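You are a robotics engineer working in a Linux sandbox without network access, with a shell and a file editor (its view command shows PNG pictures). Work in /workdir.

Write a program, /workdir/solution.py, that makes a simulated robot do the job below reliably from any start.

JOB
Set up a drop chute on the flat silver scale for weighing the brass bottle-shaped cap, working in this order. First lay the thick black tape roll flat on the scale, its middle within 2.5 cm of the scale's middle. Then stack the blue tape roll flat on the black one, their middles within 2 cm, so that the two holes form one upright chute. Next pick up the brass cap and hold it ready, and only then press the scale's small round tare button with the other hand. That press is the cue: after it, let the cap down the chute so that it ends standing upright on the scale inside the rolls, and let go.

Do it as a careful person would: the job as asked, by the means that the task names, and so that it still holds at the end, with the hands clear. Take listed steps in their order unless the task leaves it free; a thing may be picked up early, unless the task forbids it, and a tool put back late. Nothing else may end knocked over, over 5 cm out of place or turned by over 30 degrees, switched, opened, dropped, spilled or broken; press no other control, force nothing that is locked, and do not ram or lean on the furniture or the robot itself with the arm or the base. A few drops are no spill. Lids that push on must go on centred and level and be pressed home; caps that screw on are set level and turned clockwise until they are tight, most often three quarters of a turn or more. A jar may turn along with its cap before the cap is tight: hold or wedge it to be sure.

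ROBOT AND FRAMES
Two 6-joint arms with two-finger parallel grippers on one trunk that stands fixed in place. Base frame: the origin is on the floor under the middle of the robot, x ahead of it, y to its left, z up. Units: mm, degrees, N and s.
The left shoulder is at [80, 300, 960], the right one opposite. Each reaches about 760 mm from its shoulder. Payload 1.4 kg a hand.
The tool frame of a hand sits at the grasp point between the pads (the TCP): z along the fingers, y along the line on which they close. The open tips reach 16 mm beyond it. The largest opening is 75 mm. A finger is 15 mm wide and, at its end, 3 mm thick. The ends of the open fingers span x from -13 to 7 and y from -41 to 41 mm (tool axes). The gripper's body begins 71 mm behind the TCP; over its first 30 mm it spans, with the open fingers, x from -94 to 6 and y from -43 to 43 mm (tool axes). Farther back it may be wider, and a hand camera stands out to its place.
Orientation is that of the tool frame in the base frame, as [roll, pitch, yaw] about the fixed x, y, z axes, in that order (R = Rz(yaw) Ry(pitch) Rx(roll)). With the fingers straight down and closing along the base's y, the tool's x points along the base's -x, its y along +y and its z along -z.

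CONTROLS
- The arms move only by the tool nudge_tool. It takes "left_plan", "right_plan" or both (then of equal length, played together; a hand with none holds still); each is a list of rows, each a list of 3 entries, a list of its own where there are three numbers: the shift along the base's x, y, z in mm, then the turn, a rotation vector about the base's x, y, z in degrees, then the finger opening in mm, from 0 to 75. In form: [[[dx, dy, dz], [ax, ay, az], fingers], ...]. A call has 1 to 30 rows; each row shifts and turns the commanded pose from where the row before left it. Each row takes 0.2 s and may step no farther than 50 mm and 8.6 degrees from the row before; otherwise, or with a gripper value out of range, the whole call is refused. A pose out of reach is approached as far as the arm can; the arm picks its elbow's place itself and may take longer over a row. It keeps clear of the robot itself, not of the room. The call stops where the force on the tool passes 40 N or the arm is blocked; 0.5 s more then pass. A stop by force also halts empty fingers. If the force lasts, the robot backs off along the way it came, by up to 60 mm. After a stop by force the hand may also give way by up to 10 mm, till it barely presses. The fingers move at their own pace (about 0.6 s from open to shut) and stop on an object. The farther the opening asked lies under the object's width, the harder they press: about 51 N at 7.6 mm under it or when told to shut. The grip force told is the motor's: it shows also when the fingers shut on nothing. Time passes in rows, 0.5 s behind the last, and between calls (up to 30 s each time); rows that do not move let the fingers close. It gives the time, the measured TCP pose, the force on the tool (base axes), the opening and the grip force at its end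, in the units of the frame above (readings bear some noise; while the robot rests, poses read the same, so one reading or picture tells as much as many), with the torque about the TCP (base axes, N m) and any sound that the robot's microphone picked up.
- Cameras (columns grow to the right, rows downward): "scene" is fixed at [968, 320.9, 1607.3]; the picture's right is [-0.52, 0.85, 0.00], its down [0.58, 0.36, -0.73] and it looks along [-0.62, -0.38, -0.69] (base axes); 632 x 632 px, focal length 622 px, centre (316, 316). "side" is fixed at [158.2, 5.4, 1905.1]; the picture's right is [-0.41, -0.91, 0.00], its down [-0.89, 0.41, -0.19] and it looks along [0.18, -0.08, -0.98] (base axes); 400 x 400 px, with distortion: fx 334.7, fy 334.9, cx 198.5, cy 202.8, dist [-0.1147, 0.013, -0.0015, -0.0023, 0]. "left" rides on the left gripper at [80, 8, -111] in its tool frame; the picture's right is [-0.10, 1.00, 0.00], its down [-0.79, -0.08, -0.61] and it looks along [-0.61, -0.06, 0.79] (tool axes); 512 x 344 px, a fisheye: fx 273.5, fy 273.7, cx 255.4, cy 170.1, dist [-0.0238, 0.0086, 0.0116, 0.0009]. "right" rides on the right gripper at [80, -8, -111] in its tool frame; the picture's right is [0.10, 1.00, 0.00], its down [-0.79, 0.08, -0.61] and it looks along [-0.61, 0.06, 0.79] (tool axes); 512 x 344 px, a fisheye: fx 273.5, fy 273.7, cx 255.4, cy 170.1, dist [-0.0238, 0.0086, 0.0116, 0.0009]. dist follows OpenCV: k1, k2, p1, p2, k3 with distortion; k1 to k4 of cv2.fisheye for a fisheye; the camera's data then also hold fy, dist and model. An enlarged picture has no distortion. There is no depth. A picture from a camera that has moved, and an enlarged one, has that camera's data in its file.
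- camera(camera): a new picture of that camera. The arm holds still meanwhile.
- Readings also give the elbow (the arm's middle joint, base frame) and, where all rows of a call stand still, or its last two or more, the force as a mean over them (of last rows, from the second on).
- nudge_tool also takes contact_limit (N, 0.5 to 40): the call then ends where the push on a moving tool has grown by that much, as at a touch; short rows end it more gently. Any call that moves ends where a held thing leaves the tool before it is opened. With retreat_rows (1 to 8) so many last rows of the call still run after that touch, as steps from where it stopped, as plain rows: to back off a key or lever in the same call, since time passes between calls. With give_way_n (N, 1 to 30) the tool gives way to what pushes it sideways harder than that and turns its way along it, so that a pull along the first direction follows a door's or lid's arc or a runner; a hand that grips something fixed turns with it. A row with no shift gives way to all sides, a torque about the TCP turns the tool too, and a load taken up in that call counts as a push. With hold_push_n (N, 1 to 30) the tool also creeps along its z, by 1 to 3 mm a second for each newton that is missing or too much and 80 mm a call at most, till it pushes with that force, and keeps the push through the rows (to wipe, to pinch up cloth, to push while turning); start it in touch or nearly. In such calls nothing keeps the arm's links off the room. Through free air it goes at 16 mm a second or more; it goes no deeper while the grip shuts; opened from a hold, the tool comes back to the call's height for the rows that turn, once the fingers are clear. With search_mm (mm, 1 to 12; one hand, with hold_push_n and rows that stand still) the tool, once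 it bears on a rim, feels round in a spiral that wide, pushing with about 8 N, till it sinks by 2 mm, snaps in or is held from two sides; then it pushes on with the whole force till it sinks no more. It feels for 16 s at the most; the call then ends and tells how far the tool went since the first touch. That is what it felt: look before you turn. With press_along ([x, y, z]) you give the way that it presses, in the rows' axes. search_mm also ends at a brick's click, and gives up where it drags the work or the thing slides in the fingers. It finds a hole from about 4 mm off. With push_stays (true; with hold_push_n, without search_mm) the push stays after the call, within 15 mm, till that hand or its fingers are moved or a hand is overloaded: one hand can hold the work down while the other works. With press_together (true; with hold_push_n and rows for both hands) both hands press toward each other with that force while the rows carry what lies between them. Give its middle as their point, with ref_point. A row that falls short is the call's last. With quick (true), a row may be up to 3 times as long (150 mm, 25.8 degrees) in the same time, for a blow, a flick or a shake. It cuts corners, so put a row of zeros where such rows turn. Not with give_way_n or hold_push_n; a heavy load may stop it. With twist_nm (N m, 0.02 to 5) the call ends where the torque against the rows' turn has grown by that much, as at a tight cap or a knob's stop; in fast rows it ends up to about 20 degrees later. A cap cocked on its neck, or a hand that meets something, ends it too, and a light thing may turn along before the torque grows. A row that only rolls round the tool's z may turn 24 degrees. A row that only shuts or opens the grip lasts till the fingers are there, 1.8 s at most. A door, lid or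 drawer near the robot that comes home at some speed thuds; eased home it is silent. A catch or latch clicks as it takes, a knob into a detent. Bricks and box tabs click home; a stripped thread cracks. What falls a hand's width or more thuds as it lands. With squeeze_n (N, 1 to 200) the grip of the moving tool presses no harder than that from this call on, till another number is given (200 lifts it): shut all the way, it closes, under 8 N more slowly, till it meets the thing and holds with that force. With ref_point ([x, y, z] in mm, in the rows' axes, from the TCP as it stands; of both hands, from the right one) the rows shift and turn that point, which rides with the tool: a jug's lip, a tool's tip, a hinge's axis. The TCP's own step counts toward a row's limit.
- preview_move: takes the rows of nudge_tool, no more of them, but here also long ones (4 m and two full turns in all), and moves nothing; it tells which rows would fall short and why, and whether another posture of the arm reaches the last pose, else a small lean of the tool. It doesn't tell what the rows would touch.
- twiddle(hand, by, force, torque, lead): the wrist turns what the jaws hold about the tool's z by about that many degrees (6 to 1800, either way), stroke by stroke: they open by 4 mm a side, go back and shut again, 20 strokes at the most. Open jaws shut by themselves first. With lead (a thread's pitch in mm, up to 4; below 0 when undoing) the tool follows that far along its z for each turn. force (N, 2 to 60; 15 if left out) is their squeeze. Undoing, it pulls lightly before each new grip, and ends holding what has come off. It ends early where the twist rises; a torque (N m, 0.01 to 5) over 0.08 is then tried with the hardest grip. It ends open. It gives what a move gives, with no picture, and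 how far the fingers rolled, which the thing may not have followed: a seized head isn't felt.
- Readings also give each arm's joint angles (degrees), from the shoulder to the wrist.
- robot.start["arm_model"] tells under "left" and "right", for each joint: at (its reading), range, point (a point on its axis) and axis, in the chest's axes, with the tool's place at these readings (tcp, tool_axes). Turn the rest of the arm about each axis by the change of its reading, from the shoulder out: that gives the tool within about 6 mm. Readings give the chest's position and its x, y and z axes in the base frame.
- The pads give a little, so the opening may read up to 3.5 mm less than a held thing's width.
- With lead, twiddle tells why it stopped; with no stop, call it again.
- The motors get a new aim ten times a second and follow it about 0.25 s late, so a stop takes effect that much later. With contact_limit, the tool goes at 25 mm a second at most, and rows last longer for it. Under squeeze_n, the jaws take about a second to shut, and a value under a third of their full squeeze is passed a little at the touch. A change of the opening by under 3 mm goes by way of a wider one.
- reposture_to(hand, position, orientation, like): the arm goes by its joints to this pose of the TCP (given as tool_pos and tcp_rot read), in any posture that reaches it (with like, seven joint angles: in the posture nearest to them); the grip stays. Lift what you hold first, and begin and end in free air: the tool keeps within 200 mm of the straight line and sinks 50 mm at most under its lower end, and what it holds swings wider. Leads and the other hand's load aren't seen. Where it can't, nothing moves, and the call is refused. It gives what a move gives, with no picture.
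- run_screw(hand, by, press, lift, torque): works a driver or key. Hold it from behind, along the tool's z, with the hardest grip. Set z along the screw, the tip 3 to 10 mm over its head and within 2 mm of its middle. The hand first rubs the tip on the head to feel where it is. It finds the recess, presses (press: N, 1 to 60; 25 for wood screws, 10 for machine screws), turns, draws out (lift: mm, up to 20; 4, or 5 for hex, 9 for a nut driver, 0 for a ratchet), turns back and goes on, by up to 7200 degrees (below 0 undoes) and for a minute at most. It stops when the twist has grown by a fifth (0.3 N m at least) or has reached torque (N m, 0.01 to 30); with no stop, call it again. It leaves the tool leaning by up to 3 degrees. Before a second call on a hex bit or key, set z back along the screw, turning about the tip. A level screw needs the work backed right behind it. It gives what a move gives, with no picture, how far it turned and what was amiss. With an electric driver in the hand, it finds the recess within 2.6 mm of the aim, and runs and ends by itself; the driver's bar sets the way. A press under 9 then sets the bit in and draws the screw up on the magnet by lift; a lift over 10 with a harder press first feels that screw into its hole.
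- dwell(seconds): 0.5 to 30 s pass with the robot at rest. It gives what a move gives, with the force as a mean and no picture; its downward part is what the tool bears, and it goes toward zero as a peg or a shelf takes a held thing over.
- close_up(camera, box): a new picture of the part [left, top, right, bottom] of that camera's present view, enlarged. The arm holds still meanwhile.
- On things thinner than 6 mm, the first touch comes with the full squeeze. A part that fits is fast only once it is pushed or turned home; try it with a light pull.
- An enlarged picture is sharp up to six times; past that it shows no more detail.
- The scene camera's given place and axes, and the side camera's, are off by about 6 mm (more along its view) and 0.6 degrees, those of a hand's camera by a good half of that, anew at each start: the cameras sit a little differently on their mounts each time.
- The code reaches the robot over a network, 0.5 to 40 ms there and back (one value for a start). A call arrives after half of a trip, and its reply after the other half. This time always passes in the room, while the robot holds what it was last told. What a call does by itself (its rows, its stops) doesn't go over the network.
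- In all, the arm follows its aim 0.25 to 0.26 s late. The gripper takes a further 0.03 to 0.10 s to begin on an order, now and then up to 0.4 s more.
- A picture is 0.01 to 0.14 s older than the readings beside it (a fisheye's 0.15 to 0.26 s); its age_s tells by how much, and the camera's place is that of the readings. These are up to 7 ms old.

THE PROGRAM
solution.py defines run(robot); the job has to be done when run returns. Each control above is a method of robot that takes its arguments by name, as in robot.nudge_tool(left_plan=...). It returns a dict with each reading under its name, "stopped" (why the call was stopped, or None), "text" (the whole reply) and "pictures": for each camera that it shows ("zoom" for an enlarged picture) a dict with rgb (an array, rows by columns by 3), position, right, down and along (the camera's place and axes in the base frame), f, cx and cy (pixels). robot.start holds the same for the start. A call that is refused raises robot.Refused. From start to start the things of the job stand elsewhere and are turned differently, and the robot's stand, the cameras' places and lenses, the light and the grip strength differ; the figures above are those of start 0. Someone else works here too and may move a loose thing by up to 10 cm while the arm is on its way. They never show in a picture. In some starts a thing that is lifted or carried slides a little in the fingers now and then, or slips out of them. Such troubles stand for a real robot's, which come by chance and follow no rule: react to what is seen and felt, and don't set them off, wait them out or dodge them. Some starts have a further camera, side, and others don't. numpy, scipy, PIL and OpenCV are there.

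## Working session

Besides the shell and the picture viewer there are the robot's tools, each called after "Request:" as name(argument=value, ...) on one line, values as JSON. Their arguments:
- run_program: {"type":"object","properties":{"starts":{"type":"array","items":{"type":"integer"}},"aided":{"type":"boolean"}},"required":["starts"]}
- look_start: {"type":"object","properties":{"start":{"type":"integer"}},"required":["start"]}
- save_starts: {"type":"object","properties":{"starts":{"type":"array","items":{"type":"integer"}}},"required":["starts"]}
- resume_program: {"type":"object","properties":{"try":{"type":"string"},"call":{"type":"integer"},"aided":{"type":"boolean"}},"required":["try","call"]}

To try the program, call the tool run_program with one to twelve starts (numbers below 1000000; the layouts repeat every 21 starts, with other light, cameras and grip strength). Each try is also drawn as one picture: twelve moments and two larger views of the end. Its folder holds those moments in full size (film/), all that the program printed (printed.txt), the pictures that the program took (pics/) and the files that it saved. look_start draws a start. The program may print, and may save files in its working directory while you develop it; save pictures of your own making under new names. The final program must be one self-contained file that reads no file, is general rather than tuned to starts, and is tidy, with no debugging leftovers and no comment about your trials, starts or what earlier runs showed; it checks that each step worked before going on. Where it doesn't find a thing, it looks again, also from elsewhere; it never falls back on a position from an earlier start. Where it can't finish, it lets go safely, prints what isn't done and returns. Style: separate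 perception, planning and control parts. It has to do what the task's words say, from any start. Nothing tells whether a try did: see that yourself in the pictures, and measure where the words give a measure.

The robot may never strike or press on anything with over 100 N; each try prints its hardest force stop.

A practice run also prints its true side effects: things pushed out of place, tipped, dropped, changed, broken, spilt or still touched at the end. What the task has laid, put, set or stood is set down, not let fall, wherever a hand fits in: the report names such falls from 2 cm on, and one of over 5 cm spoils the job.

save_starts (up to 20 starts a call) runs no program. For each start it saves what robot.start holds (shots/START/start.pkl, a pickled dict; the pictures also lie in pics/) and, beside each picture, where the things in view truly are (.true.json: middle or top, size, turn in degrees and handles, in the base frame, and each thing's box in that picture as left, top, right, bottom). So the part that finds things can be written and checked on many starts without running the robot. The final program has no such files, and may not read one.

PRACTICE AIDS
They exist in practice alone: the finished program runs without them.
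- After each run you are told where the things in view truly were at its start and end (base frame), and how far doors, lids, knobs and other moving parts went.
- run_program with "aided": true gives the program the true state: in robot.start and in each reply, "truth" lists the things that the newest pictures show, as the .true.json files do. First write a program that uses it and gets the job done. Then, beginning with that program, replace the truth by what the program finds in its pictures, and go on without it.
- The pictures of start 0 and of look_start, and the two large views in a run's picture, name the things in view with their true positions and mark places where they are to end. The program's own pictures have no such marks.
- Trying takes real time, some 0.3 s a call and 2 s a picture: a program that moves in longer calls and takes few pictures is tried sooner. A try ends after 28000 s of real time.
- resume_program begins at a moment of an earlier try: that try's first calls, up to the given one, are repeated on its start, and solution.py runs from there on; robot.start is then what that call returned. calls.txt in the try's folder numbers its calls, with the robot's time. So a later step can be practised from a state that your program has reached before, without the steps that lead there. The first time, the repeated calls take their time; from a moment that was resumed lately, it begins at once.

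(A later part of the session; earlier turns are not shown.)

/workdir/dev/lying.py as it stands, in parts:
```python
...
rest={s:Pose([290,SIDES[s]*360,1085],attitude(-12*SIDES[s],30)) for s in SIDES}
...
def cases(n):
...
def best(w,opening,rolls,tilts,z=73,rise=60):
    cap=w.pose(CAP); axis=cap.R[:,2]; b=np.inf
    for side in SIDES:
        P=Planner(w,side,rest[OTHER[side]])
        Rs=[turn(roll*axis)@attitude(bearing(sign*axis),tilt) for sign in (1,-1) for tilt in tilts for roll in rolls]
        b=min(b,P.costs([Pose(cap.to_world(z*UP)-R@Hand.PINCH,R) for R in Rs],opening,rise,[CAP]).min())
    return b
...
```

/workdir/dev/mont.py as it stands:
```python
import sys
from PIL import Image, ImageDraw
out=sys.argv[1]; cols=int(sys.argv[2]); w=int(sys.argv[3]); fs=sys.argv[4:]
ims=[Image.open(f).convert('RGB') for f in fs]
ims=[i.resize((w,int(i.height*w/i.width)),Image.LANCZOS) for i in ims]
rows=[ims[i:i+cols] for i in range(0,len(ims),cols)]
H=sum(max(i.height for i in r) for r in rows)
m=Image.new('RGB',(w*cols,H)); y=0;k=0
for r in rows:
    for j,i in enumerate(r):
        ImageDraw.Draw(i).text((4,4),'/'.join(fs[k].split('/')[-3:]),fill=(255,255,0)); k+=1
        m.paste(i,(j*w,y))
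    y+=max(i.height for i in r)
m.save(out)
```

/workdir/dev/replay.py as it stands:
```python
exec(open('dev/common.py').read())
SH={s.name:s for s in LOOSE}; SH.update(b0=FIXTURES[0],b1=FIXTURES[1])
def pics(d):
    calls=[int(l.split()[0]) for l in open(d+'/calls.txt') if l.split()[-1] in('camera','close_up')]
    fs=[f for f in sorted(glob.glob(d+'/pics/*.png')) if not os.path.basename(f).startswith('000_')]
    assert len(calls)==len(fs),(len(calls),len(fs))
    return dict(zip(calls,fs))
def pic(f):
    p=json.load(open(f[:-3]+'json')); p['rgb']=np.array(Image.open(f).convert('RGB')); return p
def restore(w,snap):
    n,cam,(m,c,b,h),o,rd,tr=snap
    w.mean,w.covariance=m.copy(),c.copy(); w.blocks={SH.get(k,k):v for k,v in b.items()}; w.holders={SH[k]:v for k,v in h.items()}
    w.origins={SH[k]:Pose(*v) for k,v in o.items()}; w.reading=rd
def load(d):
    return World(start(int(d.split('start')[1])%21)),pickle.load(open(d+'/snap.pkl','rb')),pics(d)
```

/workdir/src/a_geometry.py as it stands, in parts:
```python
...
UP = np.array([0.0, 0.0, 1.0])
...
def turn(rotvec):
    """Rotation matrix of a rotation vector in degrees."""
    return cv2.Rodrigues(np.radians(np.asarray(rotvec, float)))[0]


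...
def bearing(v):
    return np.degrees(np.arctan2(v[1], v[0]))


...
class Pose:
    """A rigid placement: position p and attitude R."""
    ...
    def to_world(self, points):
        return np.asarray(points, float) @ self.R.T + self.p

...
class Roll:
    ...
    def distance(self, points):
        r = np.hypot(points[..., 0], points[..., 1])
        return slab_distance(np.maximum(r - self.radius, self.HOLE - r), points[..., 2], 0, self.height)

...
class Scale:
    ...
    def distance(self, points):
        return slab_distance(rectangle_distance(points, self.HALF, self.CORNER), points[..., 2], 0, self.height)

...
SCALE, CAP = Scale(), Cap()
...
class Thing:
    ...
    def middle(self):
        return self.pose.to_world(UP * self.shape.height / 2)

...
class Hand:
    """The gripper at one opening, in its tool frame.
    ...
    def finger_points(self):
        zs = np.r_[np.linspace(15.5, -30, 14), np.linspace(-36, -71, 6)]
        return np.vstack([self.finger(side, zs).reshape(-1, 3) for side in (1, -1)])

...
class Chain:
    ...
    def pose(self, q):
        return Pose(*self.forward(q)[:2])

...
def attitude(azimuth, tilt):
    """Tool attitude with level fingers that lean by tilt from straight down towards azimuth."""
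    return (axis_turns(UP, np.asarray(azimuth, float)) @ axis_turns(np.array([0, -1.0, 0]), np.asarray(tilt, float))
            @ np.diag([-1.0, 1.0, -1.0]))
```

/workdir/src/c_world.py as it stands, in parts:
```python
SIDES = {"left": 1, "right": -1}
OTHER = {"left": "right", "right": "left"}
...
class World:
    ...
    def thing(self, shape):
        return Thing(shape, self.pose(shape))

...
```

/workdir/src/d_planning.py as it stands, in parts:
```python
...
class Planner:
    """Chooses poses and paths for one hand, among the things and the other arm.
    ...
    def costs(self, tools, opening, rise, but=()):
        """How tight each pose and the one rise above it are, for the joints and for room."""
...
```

Request:
run_program(starts=[0,1,2,4,6,7,8,9,12,13])

```text
start 0: the program ran to its end; ended at 403 s after 277 calls; force stops 0; side effects: none; picture: runs/022_start0/film.png
truly, at the start (base frame, mm): duct tape middle [405.0, 224.0, 924.0], turned 127.0 degrees; parts scale middle [464.0, -65.0, 909.0], turned 155.0 degrees; masking tape middle [500.0, -328.0, 912.0], turned 108.0 degrees; brass master cap middle [636.0, 132.0, 939.0], turned -125.0 degrees; parts scale tare button middle [450.0, 36.0, 919.0], slid to -0.0 (shut 0.0, open 2.0); ring lift switch middle [360.0, 640.0, 987.0], turned to 0.0 degrees (shut 0.0, open 60.0); left start button middle [635.0, 205.0, 962.0], slid to -0.0 (shut 0.0, open 4.0); gauge plunger middle [395.0, -790.0, 1152.0], slid to -0.0 (shut 0.0, open 32.0); right start button middle [635.0, -305.0, 962.0], slid to -0.0 (shut 0.0, open 4.0); red light switch middle [360.0, 740.0, 987.0], turned to 60.0 degrees (shut 0.0, open 60.0)
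truly, at the end (base frame, mm): duct tape middle [462.0, -65.0, 942.0], turned 77.0 degrees; parts scale middle [464.0, -65.0, 909.0], turned 155.0 degrees; masking tape middle [462.0, -67.0, 978.0], turned -164.0 degrees; brass master cap middle [465.0, -68.0, 957.0], turned -150.0 degrees; parts scale tare button middle [450.0, 36.0, 919.0], slid to -0.0 (shut 0.0, open 2.0); ring lift switch middle [360.0, 640.0, 987.0], turned to 0.0 degrees (shut 0.0, open 60.0); right start button middle [635.0, -305.0, 962.0], slid to -0.0 (shut 0.0, open 4.0); red light switch middle [360.0, 740.0, 987.0], turned to 60.0 degrees (shut 0.0, open 60.0); left start button middle [635.0, 205.0, 962.0], slid to -0.0 (shut 0.0, open 4.0); pocket tray middle [668.0, -510.0, 915.0], turned -93.0 degrees; gauge plunger middle [395.0, -790.0, 1152.0], slid to -0.0 (shut 0.0, open 32.0)
truly, parts that move: parts scale tare button slides from 0 (shut) to 2 (open) mm: -0 at the start, -0 to 2 on the way, -0 at the end; ring lift switch turns from 0 (shut) to 60 (open) degrees: 0 at the start, 0 to 0 on the way, 0 at the end; left start button slides from 0 (shut) to 4 (open) mm: -0 at the start, -0 to -0 on the way, -0 at the end; gauge plunger slides from 0 (shut) to 32 (open) mm: -0 at the start, -0 to -0 on the way, -0 at the end; right start button slides from 0 (shut) to 4 (open) mm: -0 at the start, -0 to -0 on the way, -0 at the end; red light switch turns from 0 (shut) to 60 (open) degrees: 60 at the start, 60 to 60 on the way, 60 at the end
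DROP black roll ['set_down', 'travel'] 10 19
Setback: the black roll has slipped out of the fingers.
DROP blue roll ['set_down', 'travel'] 10 21
Setback: the blue roll has slipped out of the fingers.
DROP blue roll ['set_down', 'travel'] 18 24
Setback: the blue roll has slipped out of the fingers.
Done: the cap stands upright in the chute on the tared scale.
calls 277 real 614

start 1: the program ran to its end; ended at 381 s after 266 calls; force stops 0; side effects: none; picture: runs/022_start1/film.png
truly, at the start (base frame, mm): duct tape middle [551.0, 209.0, 924.0], turned -71.0 degrees; parts scale middle [520.0, 29.0, 909.0], turned -90.0 degrees; masking tape middle [525.0, -161.0, 912.0], turned 85.0 degrees; brass master cap middle [672.0, 138.0, 939.0], turned -89.0 degrees; parts scale tare button middle [434.0, -26.0, 919.0], slid to -0.0 (shut 0.0, open 2.0); pocket tray middle [718.0, -260.0, 915.0], turned -93.0 degrees; left start button middle [685.0, 455.0, 962.0], slid to -0.0 (shut 0.0, open 4.0)
truly, at the end (base frame, mm): duct tape middle [519.0, 28.0, 942.0], turned -89.0 degrees; parts scale middle [520.0, 29.0, 909.0], turned -90.0 degrees; masking tape middle [519.0, 30.0, 978.0], turned 84.0 degrees; brass master cap middle [518.0, 27.0, 957.0], turned -106.0 degrees; parts scale tare button middle [434.0, -26.0, 919.0], slid to -0.0 (shut 0.0, open 2.0); gauge plunger middle [445.0, -540.0, 1152.0], slid to -0.0 (shut 0.0, open 32.0); left start button middle [685.0, 455.0, 962.0], slid to -0.0 (shut 0.0, open 4.0)
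truly, parts that move: parts scale tare button slides from 0 (shut) to 2 (open) mm: -0 at the start, -0 to 2 on the way, -0 at the end; left start button slides from 0 (shut) to 4 (open) mm: -0 at the start, -0 to -0 on the way, -0 at the end; gauge plunger slides from 0 (shut) to 32 (open) mm: -0 at the start, -0 to -0 on the way, -0 at the end; right start button slides from 0 (shut) to 4 (open) mm: -0 at the start, -0 to -0 on the way, -0 at the end
DROP black roll ['set_down', 'travel'] 9 16
Setback: the black roll has slipped out of the fingers.
DROP blue roll ['set_down', 'travel'] 8 18
Setback: the blue roll has slipped out of the fingers.
DROP blue roll ['set_down', 'travel'] 13 20
Setback: the blue roll has slipped out of the fingers.
Done: the cap stands upright in the chute on the tared scale.
calls 266 real 566

start 2: the program ran to its end; ended at 394 s after 265 calls; force stops 0; side effects: none; picture: runs/022_start2/film.png
truly, at the start (base frame, mm): duct tape middle [453.0, 164.0, 924.0], turned 94.0 degrees; parts scale middle [518.0, -100.0, 909.0], turned -82.0 degrees; masking tape middle [516.0, -300.0, 912.0], turned -94.0 degrees; brass master cap middle [655.0, 129.0, 939.0], turned -138.0 degrees; parts scale tare button middle [440.0, -166.0, 919.0], slid to -0.0 (shut 0.0, open 2.0); left start button middle [685.0, 255.0, 962.0], slid to -0.0 (shut 0.0, open 4.0); right start button middle [685.0, -255.0, 962.0], slid to -0.0 (shut 0.0, open 4.0); count button middle [290.0, 690.0, 984.0], slid to -0.0 (shut 0.0, open 4.0); ring lift switch middle [410.0, 690.0, 987.0], turned to 0.0 degrees (shut 0.0, open 60.0); pocket tray middle [718.0, -460.0, 915.0], turned -93.0 degrees
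truly, at the end (base frame, mm): duct tape middle [519.0, -101.0, 942.0], turned 59.0 degrees; parts scale middle [518.0, -100.0, 909.0], turned -82.0 degrees; masking tape middle [521.0, -99.0, 978.0], turned -63.0 degrees; brass master cap middle [519.0, -101.0, 957.0], turned -164.0 degrees; parts scale tare button middle [440.0, -166.0, 919.0], slid to -0.0 (shut 0.0, open 2.0); count button middle [290.0, 690.0, 984.0], slid to -0.0 (shut 0.0, open 4.0); ring lift switch middle [410.0, 690.0, 987.0], turned to 0.0 degrees (shut 0.0, open 60.0); gauge plunger middle [445.0, -740.0, 1152.0], slid to -0.0 (shut 0.0, open 32.0); park button middle [290.0, 760.0, 984.0], slid to -0.0 (shut 0.0, open 4.0); left start button middle [685.0, 255.0, 962.0], slid to -0.0 (shut 0.0, open 4.0); right start button middle [685.0, -255.0, 962.0], slid to -0.0 (shut 0.0, open 4.0)
truly, parts that move: parts scale tare button slides from 0 (shut) to 2 (open) mm: -0 at the start, -0 to 2 on the way, -0 at the end; left start button slides from 0 (shut) to 4 (open) mm: -0 at the start, -0 to -0 on the way, -0 at the end; right start button slides from 0 (shut) to 4 (open) mm: -0 at the start, -0 to -0 on the way, -0 at the end; count button slides from 0 (shut) to 4 (open) mm: -0 at the start, -0 to -0 on the way, -0 at the end; ring lift switch turns from 0 (shut) to 60 (open) degrees: 0 at the start, 0 to 0 on the way, 0 at the end; park button slides from 0 (shut) to 4 (open) mm: -0 at the start, -0 to -0 on the way, -0 at the end; gauge plunger slides from 0 (shut) to 32 (open) mm: -0 at the start, -0 to -0 on the way, -0 at the end
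DROP black roll ['set_down', 'travel'] 9 20
Setback: the black roll has slipped out of the fingers.
DROP blue roll ['set_down', 'travel'] 8 18
Setback: the blue roll has slipped out of the fingers.
DROP blue roll ['set_down', 'travel'] 18 28
Setback: the blue roll has slipped out of the fingers.
Done: the cap stands upright in the chute on the tared scale.
calls 265 real 631

start 4: the program ran to its end; ended at 376 s after 169 calls; force stops 0; side effects: masking tape tipped; masking tape was dropped, not set down; masking tape doesn't lie flat; masking tape was let fall 7 cm into its place; picture: runs/022_start4/film.png
truly, at the start (base frame, mm): duct tape middle [427.0, 258.0, 924.0], turned -176.0 degrees; parts scale middle [529.0, -50.0, 909.0], turned -90.0 degrees; masking tape middle [511.0, -257.0, 912.0], turned -122.0 degrees; brass master cap middle [618.0, 110.0, 939.0], turned -40.0 degrees; parts scale tare button middle [443.0, -105.0, 919.0], slid to -0.0 (shut 0.0, open 2.0); right start button middle [685.0, -255.0, 962.0], slid to -0.0 (shut 0.0, open 4.0); left start button middle [685.0, 255.0, 962.0], slid to -0.0 (shut 0.0, open 4.0); pocket tray middle [718.0, -460.0, 915.0], turned -93.0 degrees
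truly, at the end (base frame, mm): duct tape middle [529.0, -50.0, 942.0], turned 136.0 degrees; parts scale middle [529.0, -50.0, 909.0], turned -90.0 degrees; masking tape middle [530.0, -131.0, 950.0], turned -120.0 degrees; brass master cap middle [618.0, 110.0, 939.0], turned -40.0 degrees; parts scale tare button middle [443.0, -105.0, 919.0], slid to -0.0 (shut 0.0, open 2.0); ring lift switch middle [410.0, 690.0, 987.0], turned to 0.0 degrees (shut 0.0, open 60.0); gauge plunger middle [445.0, -740.0, 1152.0], slid to -0.0 (shut 0.0, open 32.0); right start button middle [685.0, -255.0, 962.0], slid to -0.0 (shut 0.0, open 4.0); left start button middle [685.0, 255.0, 962.0], slid to -0.0 (shut 0.0, open 4.0)
truly, parts that move: parts scale tare button slides from 0 (shut) to 2 (open) mm: -0 at the start, -0 to -0 on the way, -0 at the end; right start button slides from 0 (shut) to 4 (open) mm: -0 at the start, -0 to -0 on the way, -0 at the end; left start button slides from 0 (shut) to 4 (open) mm: -0 at the start, -0 to -0 on the way, -0 at the end; ring lift switch turns from 0 (shut) to 60 (open) degrees: 0 at the start, 0 to 0 on the way, 0 at the end; gauge plunger slides from 0 (shut) to 32 (open) mm: -0 at the start, -0 to -0 on the way, -0 at the end; count button slides from 0 (shut) to 4 (open) mm: -0 at the start, -0 to -0 on the way, -0 at the end; park button slides from 0 (shut) to 4 (open) mm: -0 at the start, -0 to -0 on the way, -0 at the end
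DROP black roll ['set_down', 'travel'] 10 21
Setback: the black roll has slipped out of the fingers.
Setback: the black roll has moved.
DROP blue roll ['set_down', 'travel'] 11 19
Setback: the blue roll has slipped out of the fingers.
The place of the blue roll is not known.
Not done: stacking the blue roll on the black one; taring the scale and letting the cap down the chute.
calls 169 real 1322

start 6: the program ran to its end; ended at 377 s after 256 calls; force stops 0; side effects: none; picture: runs/022_start6/film.png
truly, at the start (base frame, mm): duct tape middle [433.0, 470.0, 924.0], turned 135.0 degrees; parts scale middle [421.0, 186.0, 909.0], turned 12.0 degrees; masking tape middle [389.0, -147.0, 912.0], turned 158.0 degrees; brass master cap middle [594.0, 440.0, 939.0], turned -38.0 degrees; parts scale tare button middle [493.0, 113.0, 919.0], slid to -0.0 (shut 0.0, open 2.0); gauge plunger middle [395.0, -740.0, 1152.0], slid to -0.0 (shut 0.0, open 32.0); left start button middle [635.0, 255.0, 962.0], slid to -0.0 (shut 0.0, open 4.0); count button middle [240.0, 690.0, 984.0], slid to -0.0 (shut 0.0, open 4.0); ring lift switch middle [360.0, 690.0, 987.0], turned to 0.0 degrees (shut 0.0, open 60.0)
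truly, at the end (base frame, mm): duct tape middle [422.0, 185.0, 942.0], turned 67.0 degrees; parts scale middle [421.0, 186.0, 909.0], turned 12.0 degrees; masking tape middle [423.0, 186.0, 978.0], turned -77.0 degrees; brass master cap middle [423.0, 185.0, 957.0], turned -70.0 degrees; parts scale tare button middle [493.0, 113.0, 919.0], slid to -0.0 (shut 0.0, open 2.0); count button middle [240.0, 690.0, 984.0], slid to -0.0 (shut 0.0, open 4.0); ring lift switch middle [360.0, 690.0, 987.0], turned to 0.0 degrees (shut 0.0, open 60.0); left start button middle [635.0, 255.0, 962.0], slid to -0.0 (shut 0.0, open 4.0); right start button middle [635.0, -255.0, 962.0], slid to -0.0 (shut 0.0, open 4.0); gauge plunger middle [395.0, -740.0, 1152.0], slid to -0.0 (shut 0.0, open 32.0); park button middle [240.0, 760.0, 984.0], slid to -0.0 (shut 0.0, open 4.0); pocket tray middle [668.0, -460.0, 915.0], turned -93.0 degrees; red light switch middle [360.0, 790.0, 987.0], turned to 60.0 degrees (shut 0.0, open 60.0)
truly, parts that move: parts scale tare button slides from 0 (shut) to 2 (open) mm: -0 at the start, -0 to 2 on the way, -0 at the end; gauge plunger slides from 0 (shut) to 32 (open) mm: -0 at the start, -0 to -0 on the way, -0 at the end; left start button slides from 0 (shut) to 4 (open) mm: -0 at the start, -0 to -0 on the way, -0 at the end; count button slides from 0 (shut) to 4 (open) mm: -0 at the start, -0 to -0 on the way, -0 at the end; ring lift switch turns from 0 (shut) to 60 (open) degrees: 0 at the start, 0 to 0 on the way, 0 at the end; park button slides from 0 (shut) to 4 (open) mm: -0 at the start, -0 to -0 on the way, -0 at the end; red light switch turns from 0 (shut) to 60 (open) degrees: 60 at the start, 60 to 60 on the way, 60 at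 the end; right start button slides from 0 (shut) to 4 (open) mm: -0 at the start, -0 to -0 on the way, -0 at the end
DROP black roll ['set_down', 'travel'] 9 19
Setback: the black roll has slipped out of the fingers.
DROP blue roll ['set_down', 'travel'] 17 25
Setback: the blue roll has slipped out of the fingers.
DROP blue roll ['set_down', 'travel'] 14 26
Setback: the blue roll has slipped out of the fingers.
Done: the cap stands upright in the chute on the tared scale.
calls 256 real 613

start 7: the program ran to its end; ended at 756 s after 387 calls; force stops 0; side effects: masking tape was let fall 3 cm into its place; picture: runs/022_start7/film.png
truly, at the start (base frame, mm): duct tape middle [558.0, 269.0, 924.0], turned -2.0 degrees; parts scale middle [580.0, 63.0, 909.0], turned 173.0 degrees; masking tape middle [560.0, -219.0, 912.0], turned -171.0 degrees; brass master cap middle [709.0, 326.0, 939.0], turned 32.0 degrees; parts scale tare button middle [536.0, 155.0, 919.0], slid to -0.0 (shut 0.0, open 2.0); left start button middle [785.0, 255.0, 962.0], slid to -0.0 (shut 0.0, open 4.0); right start button middle [785.0, -255.0, 962.0], slid to -0.0 (shut 0.0, open 4.0); count button middle [390.0, 690.0, 984.0], slid to -0.0 (shut 0.0, open 4.0); ring lift switch middle [510.0, 690.0, 987.0], turned to 0.0 degrees (shut 0.0, open 60.0); pocket tray middle [818.0, -460.0, 915.0], turned -93.0 degrees
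truly, at the end (base frame, mm): duct tape middle [584.0, 62.0, 942.0], turned -46.0 degrees; parts scale middle [580.0, 63.0, 909.0], turned 173.0 degrees; masking tape middle [555.0, 57.0, 978.0], turned -169.0 degrees; brass master cap middle [709.0, 326.0, 939.0], turned 32.0 degrees; parts scale tare button middle [536.0, 155.0, 919.0], slid to -0.0 (shut 0.0, open 2.0); count button middle [390.0, 690.0, 984.0], slid to -0.0 (shut 0.0, open 4.0); ring lift switch middle [510.0, 690.0, 987.0], turned to 0.0 degrees (shut 0.0, open 60.0); park button middle [390.0, 760.0, 984.0], slid to -0.0 (shut 0.0, open 4.0)
truly, parts that move: parts scale tare button slides from 0 (shut) to 2 (open) mm: -0 at the start, -0 to 0.2 on the way, -0 at the end; left start button slides from 0 (shut) to 4 (open) mm: -0 at the start, -0 to -0 on the way, -0 at the end; right start button slides from 0 (shut) to 4 (open) mm: -0 at the start, -0 to -0 on the way, -0 at the end; count button slides from 0 (shut) to 4 (open) mm: -0 at the start, -0 to -0 on the way, -0 at the end; ring lift switch turns from 0 (shut) to 60 (open) degrees: 0 at the start, 0 to 0 on the way, 0 at the end; park button slides from 0 (shut) to 4 (open) mm: -0 at the start, -0 to -0 on the way, -0 at the end
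DROP black roll ['set_down', 'travel'] 8 16
Setback: the black roll has slipped out of the fingers.
DROP blue roll ['set_down', 'travel'] 17 22
Setback: the blue roll has slipped out of the fingers.
Setback: the blue roll has moved.
Setback: the left hand was stopped in row 4 (left hand): the arm was blocked (hand on something outside); the commanded pose is now the measured one.
Setback: the left hand was stopped in row 6 (left hand): the arm was blocked (hand on something outside); the commanded pose is now the measured one.
Setback: the left hand was stopped in row 6 (left hand): the arm was blocked (hand on something outside); the commanded pose is now the measured one.
Setback: the blue roll is not to be seen.
Setback: the blue roll is not to be seen.
Setback: the blue roll is not to be seen.
Setback: the blue roll is not to be seen.
Setback: the blue roll has moved.
Setback: the blue roll is not to be seen.
The place of the blue roll is not known.
Not done: laying the black roll on the scale; stacking the blue roll on the black one; taring the scale and letting the cap down the chute.
calls 387 real 1939

start 8: the program ran to its end; ended at 424 s after 282 calls; force stops 0; side effects: none; picture: runs/022_start8/film.png
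truly, at the start (base frame, mm): duct tape middle [543.0, 279.0, 924.0], turned 121.0 degrees; parts scale middle [536.0, -17.0, 909.0], turned 16.0 degrees; masking tape middle [457.0, -333.0, 912.0], turned -67.0 degrees; brass master cap middle [688.0, 66.0, 939.0], turned -127.0 degrees; parts scale tare button middle [613.0, -84.0, 919.0], slid to -0.0 (shut 0.0, open 2.0); ring lift switch middle [360.0, 640.0, 987.0], turned to 0.0 degrees (shut 0.0, open 60.0); count button middle [240.0, 640.0, 984.0], slid to -0.0 (shut 0.0, open 4.0); left start button middle [635.0, 205.0, 962.0], slid to -0.0 (shut 0.0, open 4.0); gauge plunger middle [395.0, -790.0, 1152.0], slid to -0.0 (shut 0.0, open 32.0); park button middle [240.0, 710.0, 984.0], slid to -0.0 (shut 0.0, open 4.0); right start button middle [635.0, -305.0, 962.0], slid to -0.0 (shut 0.0, open 4.0); red light switch middle [360.0, 740.0, 987.0], turned to 60.0 degrees (shut 0.0, open 60.0)
truly, at the end (base frame, mm): duct tape middle [536.0, -13.0, 942.0], turned 76.0 degrees; parts scale middle [536.0, -17.0, 909.0], turned 16.0 degrees; masking tape middle [537.0, -12.0, 978.0], turned 2.0 degrees; brass master cap middle [541.0, -16.0, 957.0], turned -137.0 degrees; parts scale tare button middle [613.0, -84.0, 919.0], slid to -0.0 (shut 0.0, open 2.0); count button middle [240.0, 640.0, 984.0], slid to -0.0 (shut 0.0, open 4.0); ring lift switch middle [360.0, 640.0, 987.0], turned to 0.0 degrees (shut 0.0, open 60.0); park button middle [240.0, 710.0, 984.0], slid to -0.0 (shut 0.0, open 4.0); right start button middle [635.0, -305.0, 962.0], slid to -0.0 (shut 0.0, open 4.0); left start button middle [635.0, 205.0, 962.0], slid to -0.0 (shut 0.0, open 4.0); red light switch middle [360.0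, 740.0, 987.0], turned to 60.0 degrees (shut 0.0, open 60.0); pocket tray middle [668.0, -510.0, 915.0], turned -93.0 degrees; gauge plunger middle [395.0, -790.0, 1152.0], slid to -0.0 (shut 0.0, open 32.0)
truly, parts that move: parts scale tare button slides from 0 (shut) to 2 (open) mm: -0 at the start, -0 to 2 on the way, -0 at the end; ring lift switch turns from 0 (shut) to 60 (open) degrees: 0 at the start, 0 to 0 on the way, 0 at the end; count button slides from 0 (shut) to 4 (open) mm: -0 at the start, -0 to -0 on the way, -0 at the end; left start button slides from 0 (shut) to 4 (open) mm: -0 at the start, -0 to -0 on the way, -0 at the end; gauge plunger slides from 0 (shut) to 32 (open) mm: -0 at the start, -0 to -0 on the way, -0 at the end; park button slides from 0 (shut) to 4 (open) mm: -0 at the start, -0 to -0 on the way, -0 at the end; right start button slides from 0 (shut) to 4 (open) mm: -0 at the start, -0 to -0 on the way, -0 at the end; red light switch turns from 0 (shut) to 60 (open) degrees: 60 at the start, 60 to 60 on the way, 60 at the end
DROP black roll ['set_down', 'travel'] 11 26
Setback: the black roll has slipped out of the fingers.
DROP blue roll ['set_down', 'travel'] 15 24
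Setback: the blue roll has slipped out of the fingers.
DROP blue roll ['set_down', 'travel'] 15 24
Setback: the blue roll has slipped out of the fingers.
Setback: the blue roll has moved.
Done: the cap stands upright in the chute on the tared scale.
calls 282 real 684

start 9: the program ran to its end; ended at 843 s after 412 calls; force stops 0; side effects: none; picture: runs/022_start9/film.png
truly, at the start (base frame, mm): duct tape middle [514.0, 382.0, 924.0], turned 104.0 degrees; parts scale middle [542.0, 138.0, 909.0], turned -158.0 degrees; masking tape middle [567.0, -90.0, 912.0], turned -52.0 degrees; brass master cap middle [661.0, 371.0, 939.0], turned -27.0 degrees; parts scale tare button middle [459.0, 197.0, 919.0], slid to -0.0 (shut 0.0, open 2.0); count button middle [290.0, 690.0, 984.0], slid to -0.0 (shut 0.0, open 4.0); park button middle [290.0, 760.0, 984.0], slid to -0.0 (shut 0.0, open 4.0); ring lift switch middle [410.0, 690.0, 987.0], turned to 0.0 degrees (shut 0.0, open 60.0); load button middle [290.0, 830.0, 984.0], slid to -0.0 (shut 0.0, open 4.0); red light switch middle [410.0, 790.0, 987.0], turned to 60.0 degrees (shut 0.0, open 60.0); right start button middle [685.0, -255.0, 962.0], slid to -0.0 (shut 0.0, open 4.0); lane dial middle [290.0, 926.0, 986.0], turned to 0.0 degrees (shut 0.0, open 150.0); pocket tray middle [718.0, -460.0, 915.0], turned -93.0 degrees; air pressure knob middle [410.0, 900.0, 986.0], turned to 180.0 degrees (shut 0.0, open 270.0)
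truly, at the end (base frame, mm): duct tape middle [543.0, 137.0, 942.0], turned 62.0 degrees; parts scale middle [542.0, 138.0, 909.0], turned -158.0 degrees; masking tape middle [544.0, 136.0, 978.0], turned -90.0 degrees; brass master cap middle [543.0, 136.0, 957.0], turned -52.0 degrees; parts scale tare button middle [459.0, 197.0, 919.0], slid to -0.0 (shut 0.0, open 2.0); ring lift switch middle [410.0, 690.0, 987.0], turned to 0.0 degrees (shut 0.0, open 60.0); gauge plunger middle [445.0, -740.0, 1152.0], slid to -0.0 (shut 0.0, open 32.0); left start button middle [685.0, 255.0, 962.0], slid to -0.0 (shut 0.0, open 4.0); right start button middle [685.0, -255.0, 962.0], slid to -0.0 (shut 0.0, open 4.0)
truly, parts that move: parts scale tare button slides from 0 (shut) to 2 (open) mm: -0 at the start, -0 to 2 on the way, -0 at the end; count button slides from 0 (shut) to 4 (open) mm: -0 at the start, -0 to -0 on the way, -0 at the end; park button slides from 0 (shut) to 4 (open) mm: -0 at the start, -0 to -0 on the way, -0 at the end; ring lift switch turns from 0 (shut) to 60 (open) degrees: 0 at the start, 0 to 0 on the way, 0 at the end; load button slides from 0 (shut) to 4 (open) mm: -0 at the start, -0 to -0 on the way, -0 at the end; red light switch turns from 0 (shut) to 60 (open) degrees: 60 at the start, 60 to 60 on the way, 60 at the end; right start button slides from 0 (shut) to 4 (open) mm: -0 at the start, -0 to -0 on the way, -0 at the end; lane dial turns from 0 (shut) to 150 (open) degrees: 0 at the start, 0 to 0 on the way, 0 at the end
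DROP black roll ['set_down', 'travel'] 10 17
Setback: the black roll has slipped out of the fingers.
DROP blue roll ['set_down', 'travel'] 13 23
Setback: the blue roll has slipped out of the fingers.
DROP blue roll ['set_down', 'travel'] 20 24
Setback: the blue roll has slipped out of the fingers.
Setback: the left hand was stopped in row 8 (left hand): the arm was blocked (hand on something outside); the commanded pose is now the measured one.
Setback: the blue roll has moved.
Setback: the black roll is not to be seen.
Done: the cap stands upright in the chute on the tared scale.
calls 412 real 2033

start 12: the program ran to its end; ended at 370 s after 234 calls; force stops 0; side effects: masking tape was let fall 4 cm into its place; picture: runs/022_start12/film.png
truly, at the start (base frame, mm): duct tape middle [476.0, 373.0, 924.0], turned 109.0 degrees; parts scale middle [495.0, 107.0, 909.0], turned -178.0 degrees; masking tape middle [542.0, -84.0, 912.0], turned -2.0 degrees; brass master cap middle [676.0, 201.0, 939.0], turned 28.0 degrees; parts scale tare button middle [437.0, 191.0, 919.0], slid to -0.0 (shut 0.0, open 2.0); count button middle [290.0, 690.0, 984.0], slid to -0.0 (shut 0.0, open 4.0); ring lift switch middle [410.0, 690.0, 987.0], turned to 0.0 degrees (shut 0.0, open 60.0); red light switch middle [410.0, 790.0, 987.0], turned to 60.0 degrees (shut 0.0, open 60.0); right start button middle [685.0, -255.0, 962.0], slid to -0.0 (shut 0.0, open 4.0); pocket tray middle [718.0, -460.0, 915.0], turned -93.0 degrees
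truly, at the end (base frame, mm): duct tape middle [495.0, 106.0, 942.0], turned 69.0 degrees; parts scale middle [494.0, 107.0, 909.0], turned -177.0 degrees; masking tape middle [501.0, 99.0, 978.0], turned 65.0 degrees; brass master cap middle [499.0, 102.0, 957.0], turned 4.0 degrees; parts scale tare button middle [434.0, 190.0, 919.0], slid to -0.0 (shut 0.0, open 2.0); count button middle [290.0, 690.0, 984.0], slid to -0.0 (shut 0.0, open 4.0); ring lift switch middle [410.0, 690.0, 987.0], turned to 0.0 degrees (shut 0.0, open 60.0); gauge plunger middle [445.0, -740.0, 1152.0], slid to -0.0 (shut 0.0, open 32.0); left start button middle [685.0, 255.0, 962.0], slid to -0.0 (shut 0.0, open 4.0); right start button middle [685.0, -255.0, 962.0], slid to -0.0 (shut 0.0, open 4.0)
truly, parts that move: parts scale tare button slides from 0 (shut) to 2 (open) mm: -0 at the start, -0 to 2 on the way, -0 at the end; count button slides from 0 (shut) to 4 (open) mm: -0 at the start, -0 to -0 on the way, -0 at the end; ring lift switch turns from 0 (shut) to 60 (open) degrees: 0 at the start, 0 to 0 on the way, 0 at the end; red light switch turns from 0 (shut) to 60 (open) degrees: 60 at the start, 60 to 60 on the way, 60 at the end; right start button slides from 0 (shut) to 4 (open) mm: -0 at the start, -0 to -0 on the way, -0 at the end; left start button slides from 0 (shut) to 4 (open) mm: -0 at the start, -0 to -0 on the way, -0 at the end; gauge plunger slides from 0 (shut) to 32 (open) mm: -0 at the start, -0 to -0 on the way, -0 at the end
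DROP black roll ['set_down', 'travel'] 10 17
Setback: the black roll has slipped out of the fingers.
Setback: the blue roll has moved.
DROP blue roll ['set_down', 'travel'] 14 21
Setback: the blue roll has slipped out of the fingers.
DROP blue roll ['set_down', 'travel'] 16 22
Setback: the blue roll has slipped out of the fingers.
Done: the cap stands upright in the chute on the tared scale.
calls 234 real 591

start 13: the program ran to its end; ended at 425 s after 291 calls; force stops 0; side effects: none; picture: runs/022_start13/film.png
truly, at the start (base frame, mm): duct tape middle [534.0, 384.0, 924.0], turned -138.0 degrees; parts scale middle [411.0, 35.0, 909.0], turned -178.0 degrees; masking tape middle [517.0, -178.0, 912.0], turned 172.0 degrees; brass master cap middle [699.0, 146.0, 939.0], turned -122.0 degrees; parts scale tare button middle [353.0, 119.0, 919.0], slid to -0.0 (shut 0.0, open 2.0); gauge plunger middle [395.0, -590.0, 1152.0], slid to -0.0 (shut 0.0, open 32.0); count button middle [240.0, 840.0, 984.0], slid to -0.0 (shut 0.0, open 4.0); ring lift switch middle [360.0, 840.0, 987.0], turned to 0.0 degrees (shut 0.0, open 60.0); park button middle [240.0, 910.0, 984.0], slid to -0.0 (shut 0.0, open 4.0); left start button middle [635.0, 405.0, 962.0], slid to -0.0 (shut 0.0, open 4.0)
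truly, at the end (base frame, mm): duct tape middle [409.0, 37.0, 942.0], turned -162.0 degrees; parts scale middle [411.0, 35.0, 909.0], turned -178.0 degrees; masking tape middle [409.0, 38.0, 978.0], turned -78.0 degrees; brass master cap middle [412.0, 36.0, 957.0], turned -145.0 degrees; parts scale tare button middle [353.0, 119.0, 919.0], slid to -0.0 (shut 0.0, open 2.0); gauge plunger middle [395.0, -590.0, 1152.0], slid to -0.0 (shut 0.0, open 32.0); left start button middle [635.0, 405.0, 962.0], slid to -0.0 (shut 0.0, open 4.0); pocket tray middle [668.0, -310.0, 915.0], turned -93.0 degrees
truly, parts that move: parts scale tare button slides from 0 (shut) to 2 (open) mm: -0 at the start, -0 to 2 on the way, -0 at the end; gauge plunger slides from 0 (shut) to 32 (open) mm: -0 at the start, -0 to -0 on the way, -0 at the end; count button slides from 0 (shut) to 4 (open) mm: -0 at the start, -0 to -0 on the way, -0 at the end; ring lift switch turns from 0 (shut) to 60 (open) degrees: 0 at the start, 0 to 0 on the way, 0 at the end; park button slides from 0 (shut) to 4 (open) mm: -0 at the start, -0 to -0 on the way, -0 at the end; left start button slides from 0 (shut) to 4 (open) mm: -0 at the start, -0 to -0 on the way, -0 at the end; right start button slides from 0 (shut) to 4 (open) mm: -0 at the start, -0 to -0 on the way, -0 at the end
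DROP black roll ['set_down', 'travel'] 16 25
Setback: the black roll has slipped out of the fingers.
DROP blue roll ['set_down', 'travel'] 11 20
Setback: the blue roll has slipped out of the fingers.
DROP blue roll ['set_down', 'travel'] 16 26
Setback: the blue roll has slipped out of the fingers.
Done: the cap stands upright in the chute on the tared scale.
calls 291 real 702
```

```bash
cd /workdir; for s in 4 7 9; do echo "== $s"; awk '/DROP blue/{p++} p' runs/022_start$s/log.txt | grep -E '==|!!|-- find' | cut -c1-130 | head -$([ $s = 4 ] && echo 14 || echo 62); done
```

```text
== 4
121 !! DROP blue roll ['set_down', 'travel'] 11 19
122 !! set_down right black roll Mishap('the blue roll has slipped out of the fingers')
122 == clear_hands
124 == survey
131 == find_again blue roll
131 -- find  blue roll False 29.1s
131 -- find  blue roll False 19.7s
131 -- find  blue roll False 215.2s
140 == find_again blue roll
140 -- find  blue roll False 34.9s
140 -- find  blue roll False 26.0s
140 -- find  blue roll False 116.5s
149 == find_again blue roll
149 -- find  blue roll False 20.6s
== 7
115 !! DROP blue roll ['set_down', 'travel'] 17 22
116 !! set_down right black roll Mishap('the blue roll has slipped out of the fingers')
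116 == clear_hands
118 == survey
123 == find_again black roll
124 -- find  black roll False 50.4s
130 == find_again blue roll
131 -- find  blue roll True 26.7s
131 == find_again black roll
132 -- find  black roll False 81.1s
132 -- find  black roll False 18.1s
134 -- find  black roll True 173.1s
134 == shift blue roll
134 == take_hold left blue roll
144 == find_again blue roll
145 -- find  blue roll True 18.5s
145 !! take_hold left blue roll Mishap('the blue roll has moved')
145 !! shift blue roll Mishap('the blue roll has moved')
145 == clear_hands
147 == survey
148 == shift blue roll
148 == take_hold left blue roll
158 == find_again blue roll
159 -- find  blue roll True 15.6s
172 == find_again blue roll
173 -- find  blue roll True 28.6s
187 !! take_hold left blue roll Setback('the left hand was stopped in row 4 (left hand): the arm was blocked (hand on something ou
187 !! shift blue roll Setback('the left hand was stopped in row 4 (left hand): the arm was blocked (hand on something outside); t
187 == clear_hands
190 == survey
191 == shift blue roll
191 == take_hold left blue roll
201 == find_again blue roll
202 -- find  blue roll True 26.4s
215 == find_again blue roll
216 -- find  blue roll True 37.4s
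223 !! take_hold left blue roll Setback('the left hand was stopped in row 6 (left hand): the arm was blocked (hand on something ou
223 !! shift blue roll Setback('the left hand was stopped in row 6 (left hand): the arm was blocked (hand on something outside); t
223 == clear_hands
225 == survey
226 == shift blue roll
226 == take_hold left blue roll
236 == find_again blue roll
237 -- find  blue roll True 24.0s
252 == find_again blue roll
253 -- find  blue roll True 31.5s
259 !! take_hold left blue roll Setback('the left hand was stopped in row 6 (left hand): the arm was blocked (hand on something ou
259 !! shift blue roll Setback('the left hand was stopped in row 6 (left hand): the arm was blocked (hand on something outside); t
259 == clear_hands
261 == survey
262 == shift blue roll
262 == take_hold left blue roll
272 == find_again blue roll
272 -- find  blue roll False 15.6s
272 !! take_hold left blue roll Setback('the blue roll is not to be seen')
272 !! shift blue roll Setback('the blue roll is not to be seen')
272 == clear_hands
274 == survey
281 == find_again blue roll
282 -- find  blue roll True 20.0s
282 == shift blue roll
282 == take_hold left blue roll
== 9
111 !! DROP blue roll ['set_down', 'travel'] 13 23
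112 !! set_down left black roll Mishap('the blue roll has slipped out of the fingers')
112 == clear_hands
114 == survey
121 == find_again blue roll
122 -- find  blue roll True 17.1s
122 == take_hold left blue roll
144 == set_down left black roll
145 !! DROP blue roll ['set_down', 'travel'] 20 24
146 !! set_down left black roll Mishap('the blue roll has slipped out of the fingers')
146 == clear_hands
149 == survey
154 == find_again black roll
155 -- find  black roll False 46.7s
161 == find_again blue roll
163 -- find  blue roll True 50.6s
163 == find_again black roll
163 -- find  black roll False 65.5s
163 -- find  black roll False 13.7s
167 -- find  black roll False 207.6s
176 == find_again black roll
176 -- find  black roll False 21.9s
176 -- find  black roll False 7.0s
187 -- find  black roll False 237.6s
196 == find_again black roll
196 -- find  black roll False 21.3s
197 -- find  black roll False 49.0s
198 -- find  black roll True 74.4s
200 == shift blue roll
200 == take_hold left blue roll
211 == find_again blue roll
212 -- find  blue roll True 22.9s
230 == find_again blue roll
231 -- find  blue roll True 31.5s
234 !! take_hold left blue roll Setback('the left hand was stopped in row 8 (left hand): the arm was blocked (hand on something ou
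234 !! shift blue roll Setback('the left hand was stopped in row 8 (left hand): the arm was blocked (hand on something outside); t
234 == clear_hands
237 == survey
238 == shift blue roll
238 == take_hold left blue roll
242 !! take_hold left blue roll Mishap('the blue roll has moved')
242 !! shift blue roll Mishap('the blue roll has moved')
242 == clear_hands
243 == survey
244 == shift blue roll
244 == take_hold left blue roll
264 == set_down left
288 == find_again black roll
289 -- find  black roll False 8.1s
290 == clear_hands
290 == survey
291 == take_hold left black roll
301 == find_again black roll
302 -- find  black roll False 13.9s
302 !! take_hold left black roll Setback('the black roll is not to be seen')
302 == clear_hands
303 == survey
310 == find_again black roll
311 -- find  black roll False 12.6s
312 -- find  black roll True 11.6s
312 == take_hold left blue roll
333 == set_down left black roll
```

```bash
cd /workdir; ls runs/022_start7/o1[1-5]* runs/022_start9/o1[45]* runs/022_start9/o2[01]* runs/022_start4/o12* | xargs -n1 | tr '\n' ' '; awk '$1>=116 && $1<=160' runs/022_start7/log.txt | grep LOOK | cut -c1-150; python - <<'E'
exec(open('/workdir/dev/replay.py').read())
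fs=[]
for s,lo,hi in ((4,126,127),(7,119,121),(9,150,152)):
    P=pics(f'/workdir/runs/022_start{s}'); fs+=[f for n,f in P.items() if lo<=n<=hi and 'zoom' in f][:2]
print(fs)
os.system('python /workdir/dev/mont.py /workdir/dev/v.png 3 500 '+' '.join(fs))
E
```

```text
runs/022_start4/o120_right.jpg runs/022_start4/o125_scene.jpg runs/022_start7/o112_scene.jpg runs/022_start7/o114_right.jpg runs/022_start7/o119_scene.jpg runs/022_start7/o121_scene.jpg runs/022_start7/o121_side.jpg runs/022_start7/o136_scene.jpg runs/022_start7/o138_left.jpg runs/022_start7/o140_scene.jpg runs/022_start7/o140_side.jpg runs/022_start7/o148_scene.jpg runs/022_start7/o150_scene.jpg runs/022_start7/o152_left.jpg runs/022_start7/o154_scene.jpg runs/022_start7/o154_side.jpg runs/022_start9/o142_scene.jpg runs/022_start9/o144_left.jpg runs/022_start9/o150_scene.jpg runs/022_start9/o152_scene.jpg runs/022_start9/o152_side.jpg runs/022_start9/o203_scene.jpg runs/022_start9/o205_left.jpg runs/022_start9/o207_scene.jpg runs/022_start9/o207_side.jpg 119 LOOK scene   b0:0.94 b1:0.94 bra:0.75 sca:0.76 bla:0.00 
121 LOOK scene zoom  sca:0.66 bla:0.00 
121 LOOK side zoom  sca:0.78 bla:0.00 
136 LOOK scene   b0:0.94 b1:0.92 bra:0.75 sca:0.76 blu:0.71>[4 -5 3] 
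138 LOOK left   b0:1.00 b1:0.97 bra:0.87 sca:0.77 blu:0.00 bla:0.57>[13 -3 4] corr [-0.3 0.0 0.2 0.1 -0.0 -0.2]
140 LOOK scene zoom  sca:0.81 blu:0.00 
140 LOOK side zoom  sca:0.98 
148 LOOK scene   b0:0.94 b1:0.92 bra:0.75 sca:0.77 blu:0.97>[4 -1 5] 
150 LOOK scene   b0:0.94 b1:0.94 bra:0.74 sca:0.81 blu:0.94>[2 -1 3] 
152 LOOK left   b0:1.00 b1:0.84 bra:0.97 sca:0.80 bla:0.54 blu:0.00 corr [-0.3 0.3 0.0 0.1 -0.1 -0.1]
154 LOOK scene zoom  sca:0.78 blu:0.00 
154 LOOK side zoom  sca:0.92 
['/workdir/runs/022_start7/pics/139_zoom.png', '/workdir/runs/022_start7/pics/140_zoom.png', '/workdir/runs/022_start9/pics/173_zoom.png', '/workdir/runs/022_start9/pics/174_zoom.png']
```

View /workdir/dev/v.png

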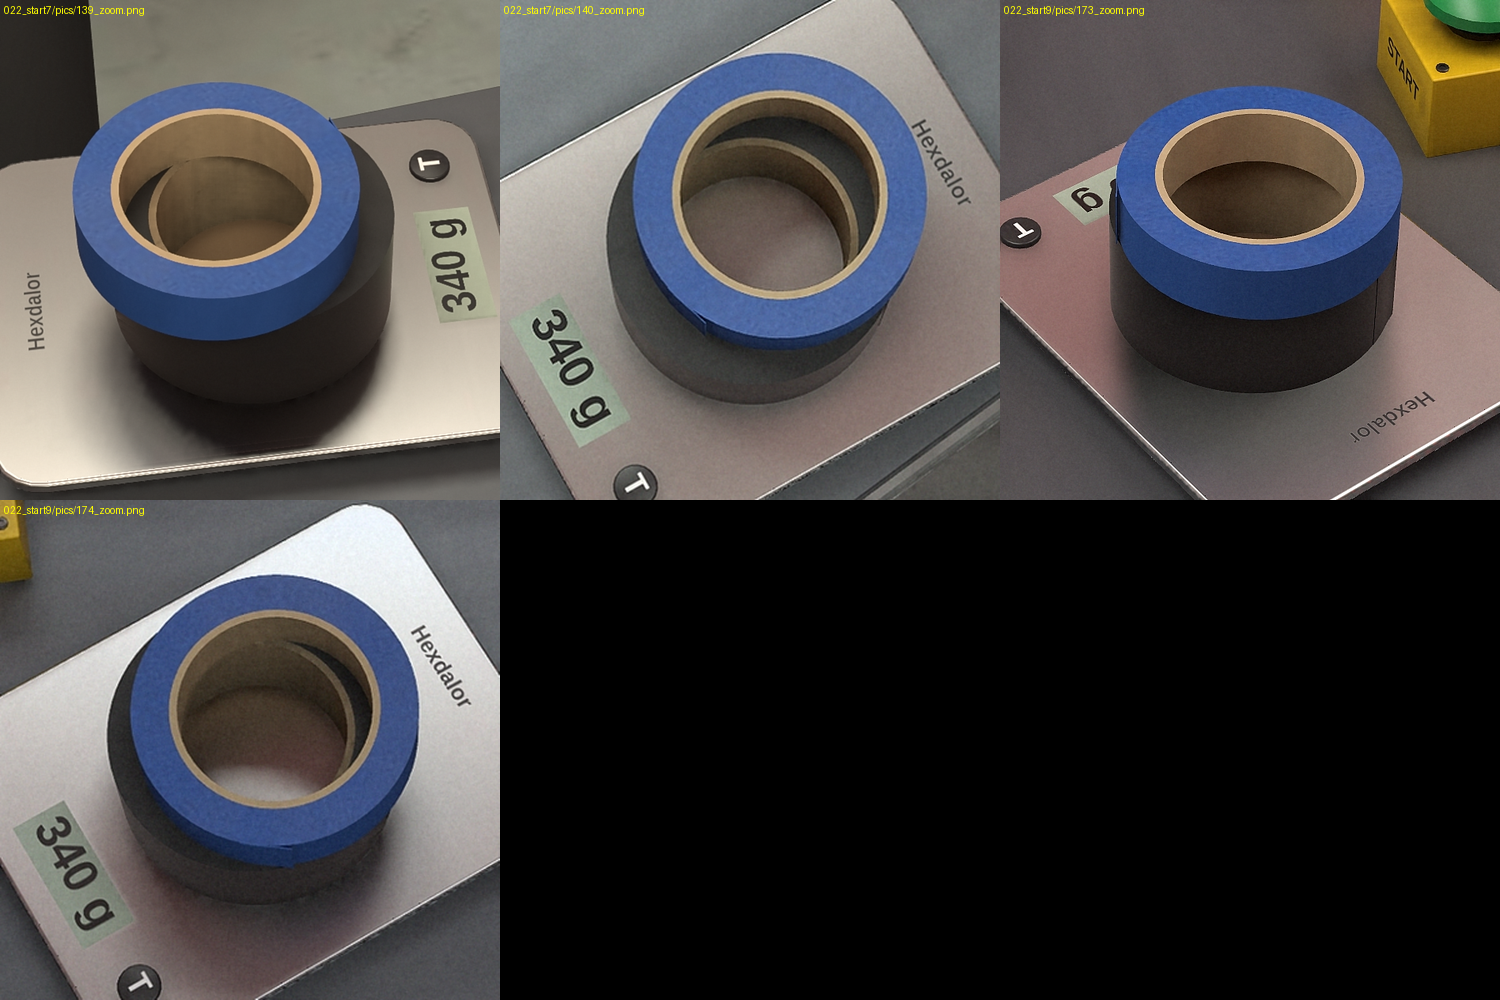

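```bash
cd /workdir; cat > dev/z.py <<'E'
__name__='x'
exec(open('dev/lying.py').read())
def body(w,mis,opening):
    cap=w.thing(CAP); axis=cap.pose.R[:,2]; b=np.inf; pts=Hand(opening).finger_points()
    for side in SIDES:
        P=Planner(w,side,rest[OTHER[side]]); az0=bearing(cap.middle-P.chain.shoulder)
        Rs=[attitude(az0+az,t)@turn([0,0,r]) for az in range(-60,61,10) for t in range(20,66,5) for r in range(-45,46,15)]
        Rs=[R for R in Rs if abs(R[:,1]@axis)<mis and abs(R[2,1])<.45]
        tools=[Pose(cap.pose.to_world(z*UP)-R@Hand.PINCH,R) for R in Rs for z in (14,36)]
        tools=[t for t in tools if min(cap.distance(t.to_world(pts)+h*UP).min() for h in (0,12,24))>3]
        if tools: b=min(b,P.costs(tools,opening,45,[CAP]).min())
    return b
res=[]
for s,w in cases(6):
    if np.isfinite(best(w,40,range(-40,41,8),range(-40,57,4))): continue
    r=[body(w,.15,56),body(w,.5,66),body(w,.7,75)]; res.append(r)
    print(s,w.thing(CAP).middle.round(),'az',round(bearing(w.pose(CAP).R[:,2])),np.round(r,1))
print(np.isfinite(res).mean(0).round(2).tolist())
E
time python dev/z.py
```

```text
5 [762.  43. 918.] az 10 [inf inf inf]
5 [755. 151. 918.] az 46 [inf inf inf]
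5 [739. 130. 918.] az -75 [inf 0.9 inf]
5 [644.  94. 918.] az -143 [inf inf 0.2]
7 [754. 346. 918.] az 104 [inf inf inf]
7 [762. 327. 918.] az 48 [inf inf inf]
8 [743.  90. 918.] az 41 [inf inf inf]
8 [685.  26. 918.] az -138 [inf inf inf]
8 [663.  42. 918.] az -30 [0.5 0.6 0.8]
8 [685.  65. 918.] az 9 [0.9 0.5 0.6]
8 [729.  77. 918.] az -19 [0.7 0.7 0.7]
8 [684. 120. 918.] az 60 [inf inf inf]
11 [776.  99. 918.] az -60 [inf inf inf]
11 [741. 130. 918.] az -27 [0.5 0.4 0.4]
11 [757. 225. 918.] az 73 [inf inf inf]
12 [682. 145. 918.] az -139 [inf inf inf]
13 [709.  89. 918.] az -115 [inf inf inf]
13 [778. 123. 918.] az -47 [inf inf inf]
15 [705. -57. 918.] az -46 [inf 0.7 inf]
16 [723. -28. 918.] az -46 [inf inf inf]
17 [704.  61. 918.] az -3 [0.6 0.2 0.2]
17 [741.  69. 918.] az 25 [inf inf inf]
18 [774. 266. 918.] az 46 [inf inf inf]
18 [764. 251. 918.] az 74 [inf inf inf]
18 [836. 248. 918.] az -25 [inf inf inf]
18 [790. 230. 918.] az -77 [inf inf inf]
18 [837. 199. 918.] az -5 [inf inf inf]
18 [758.  94. 918.] az -64 [inf inf inf]
[0.18, 0.25, 0.21]
real	0m51.046s
user	0m50.417s
sys	0m0.177s
```

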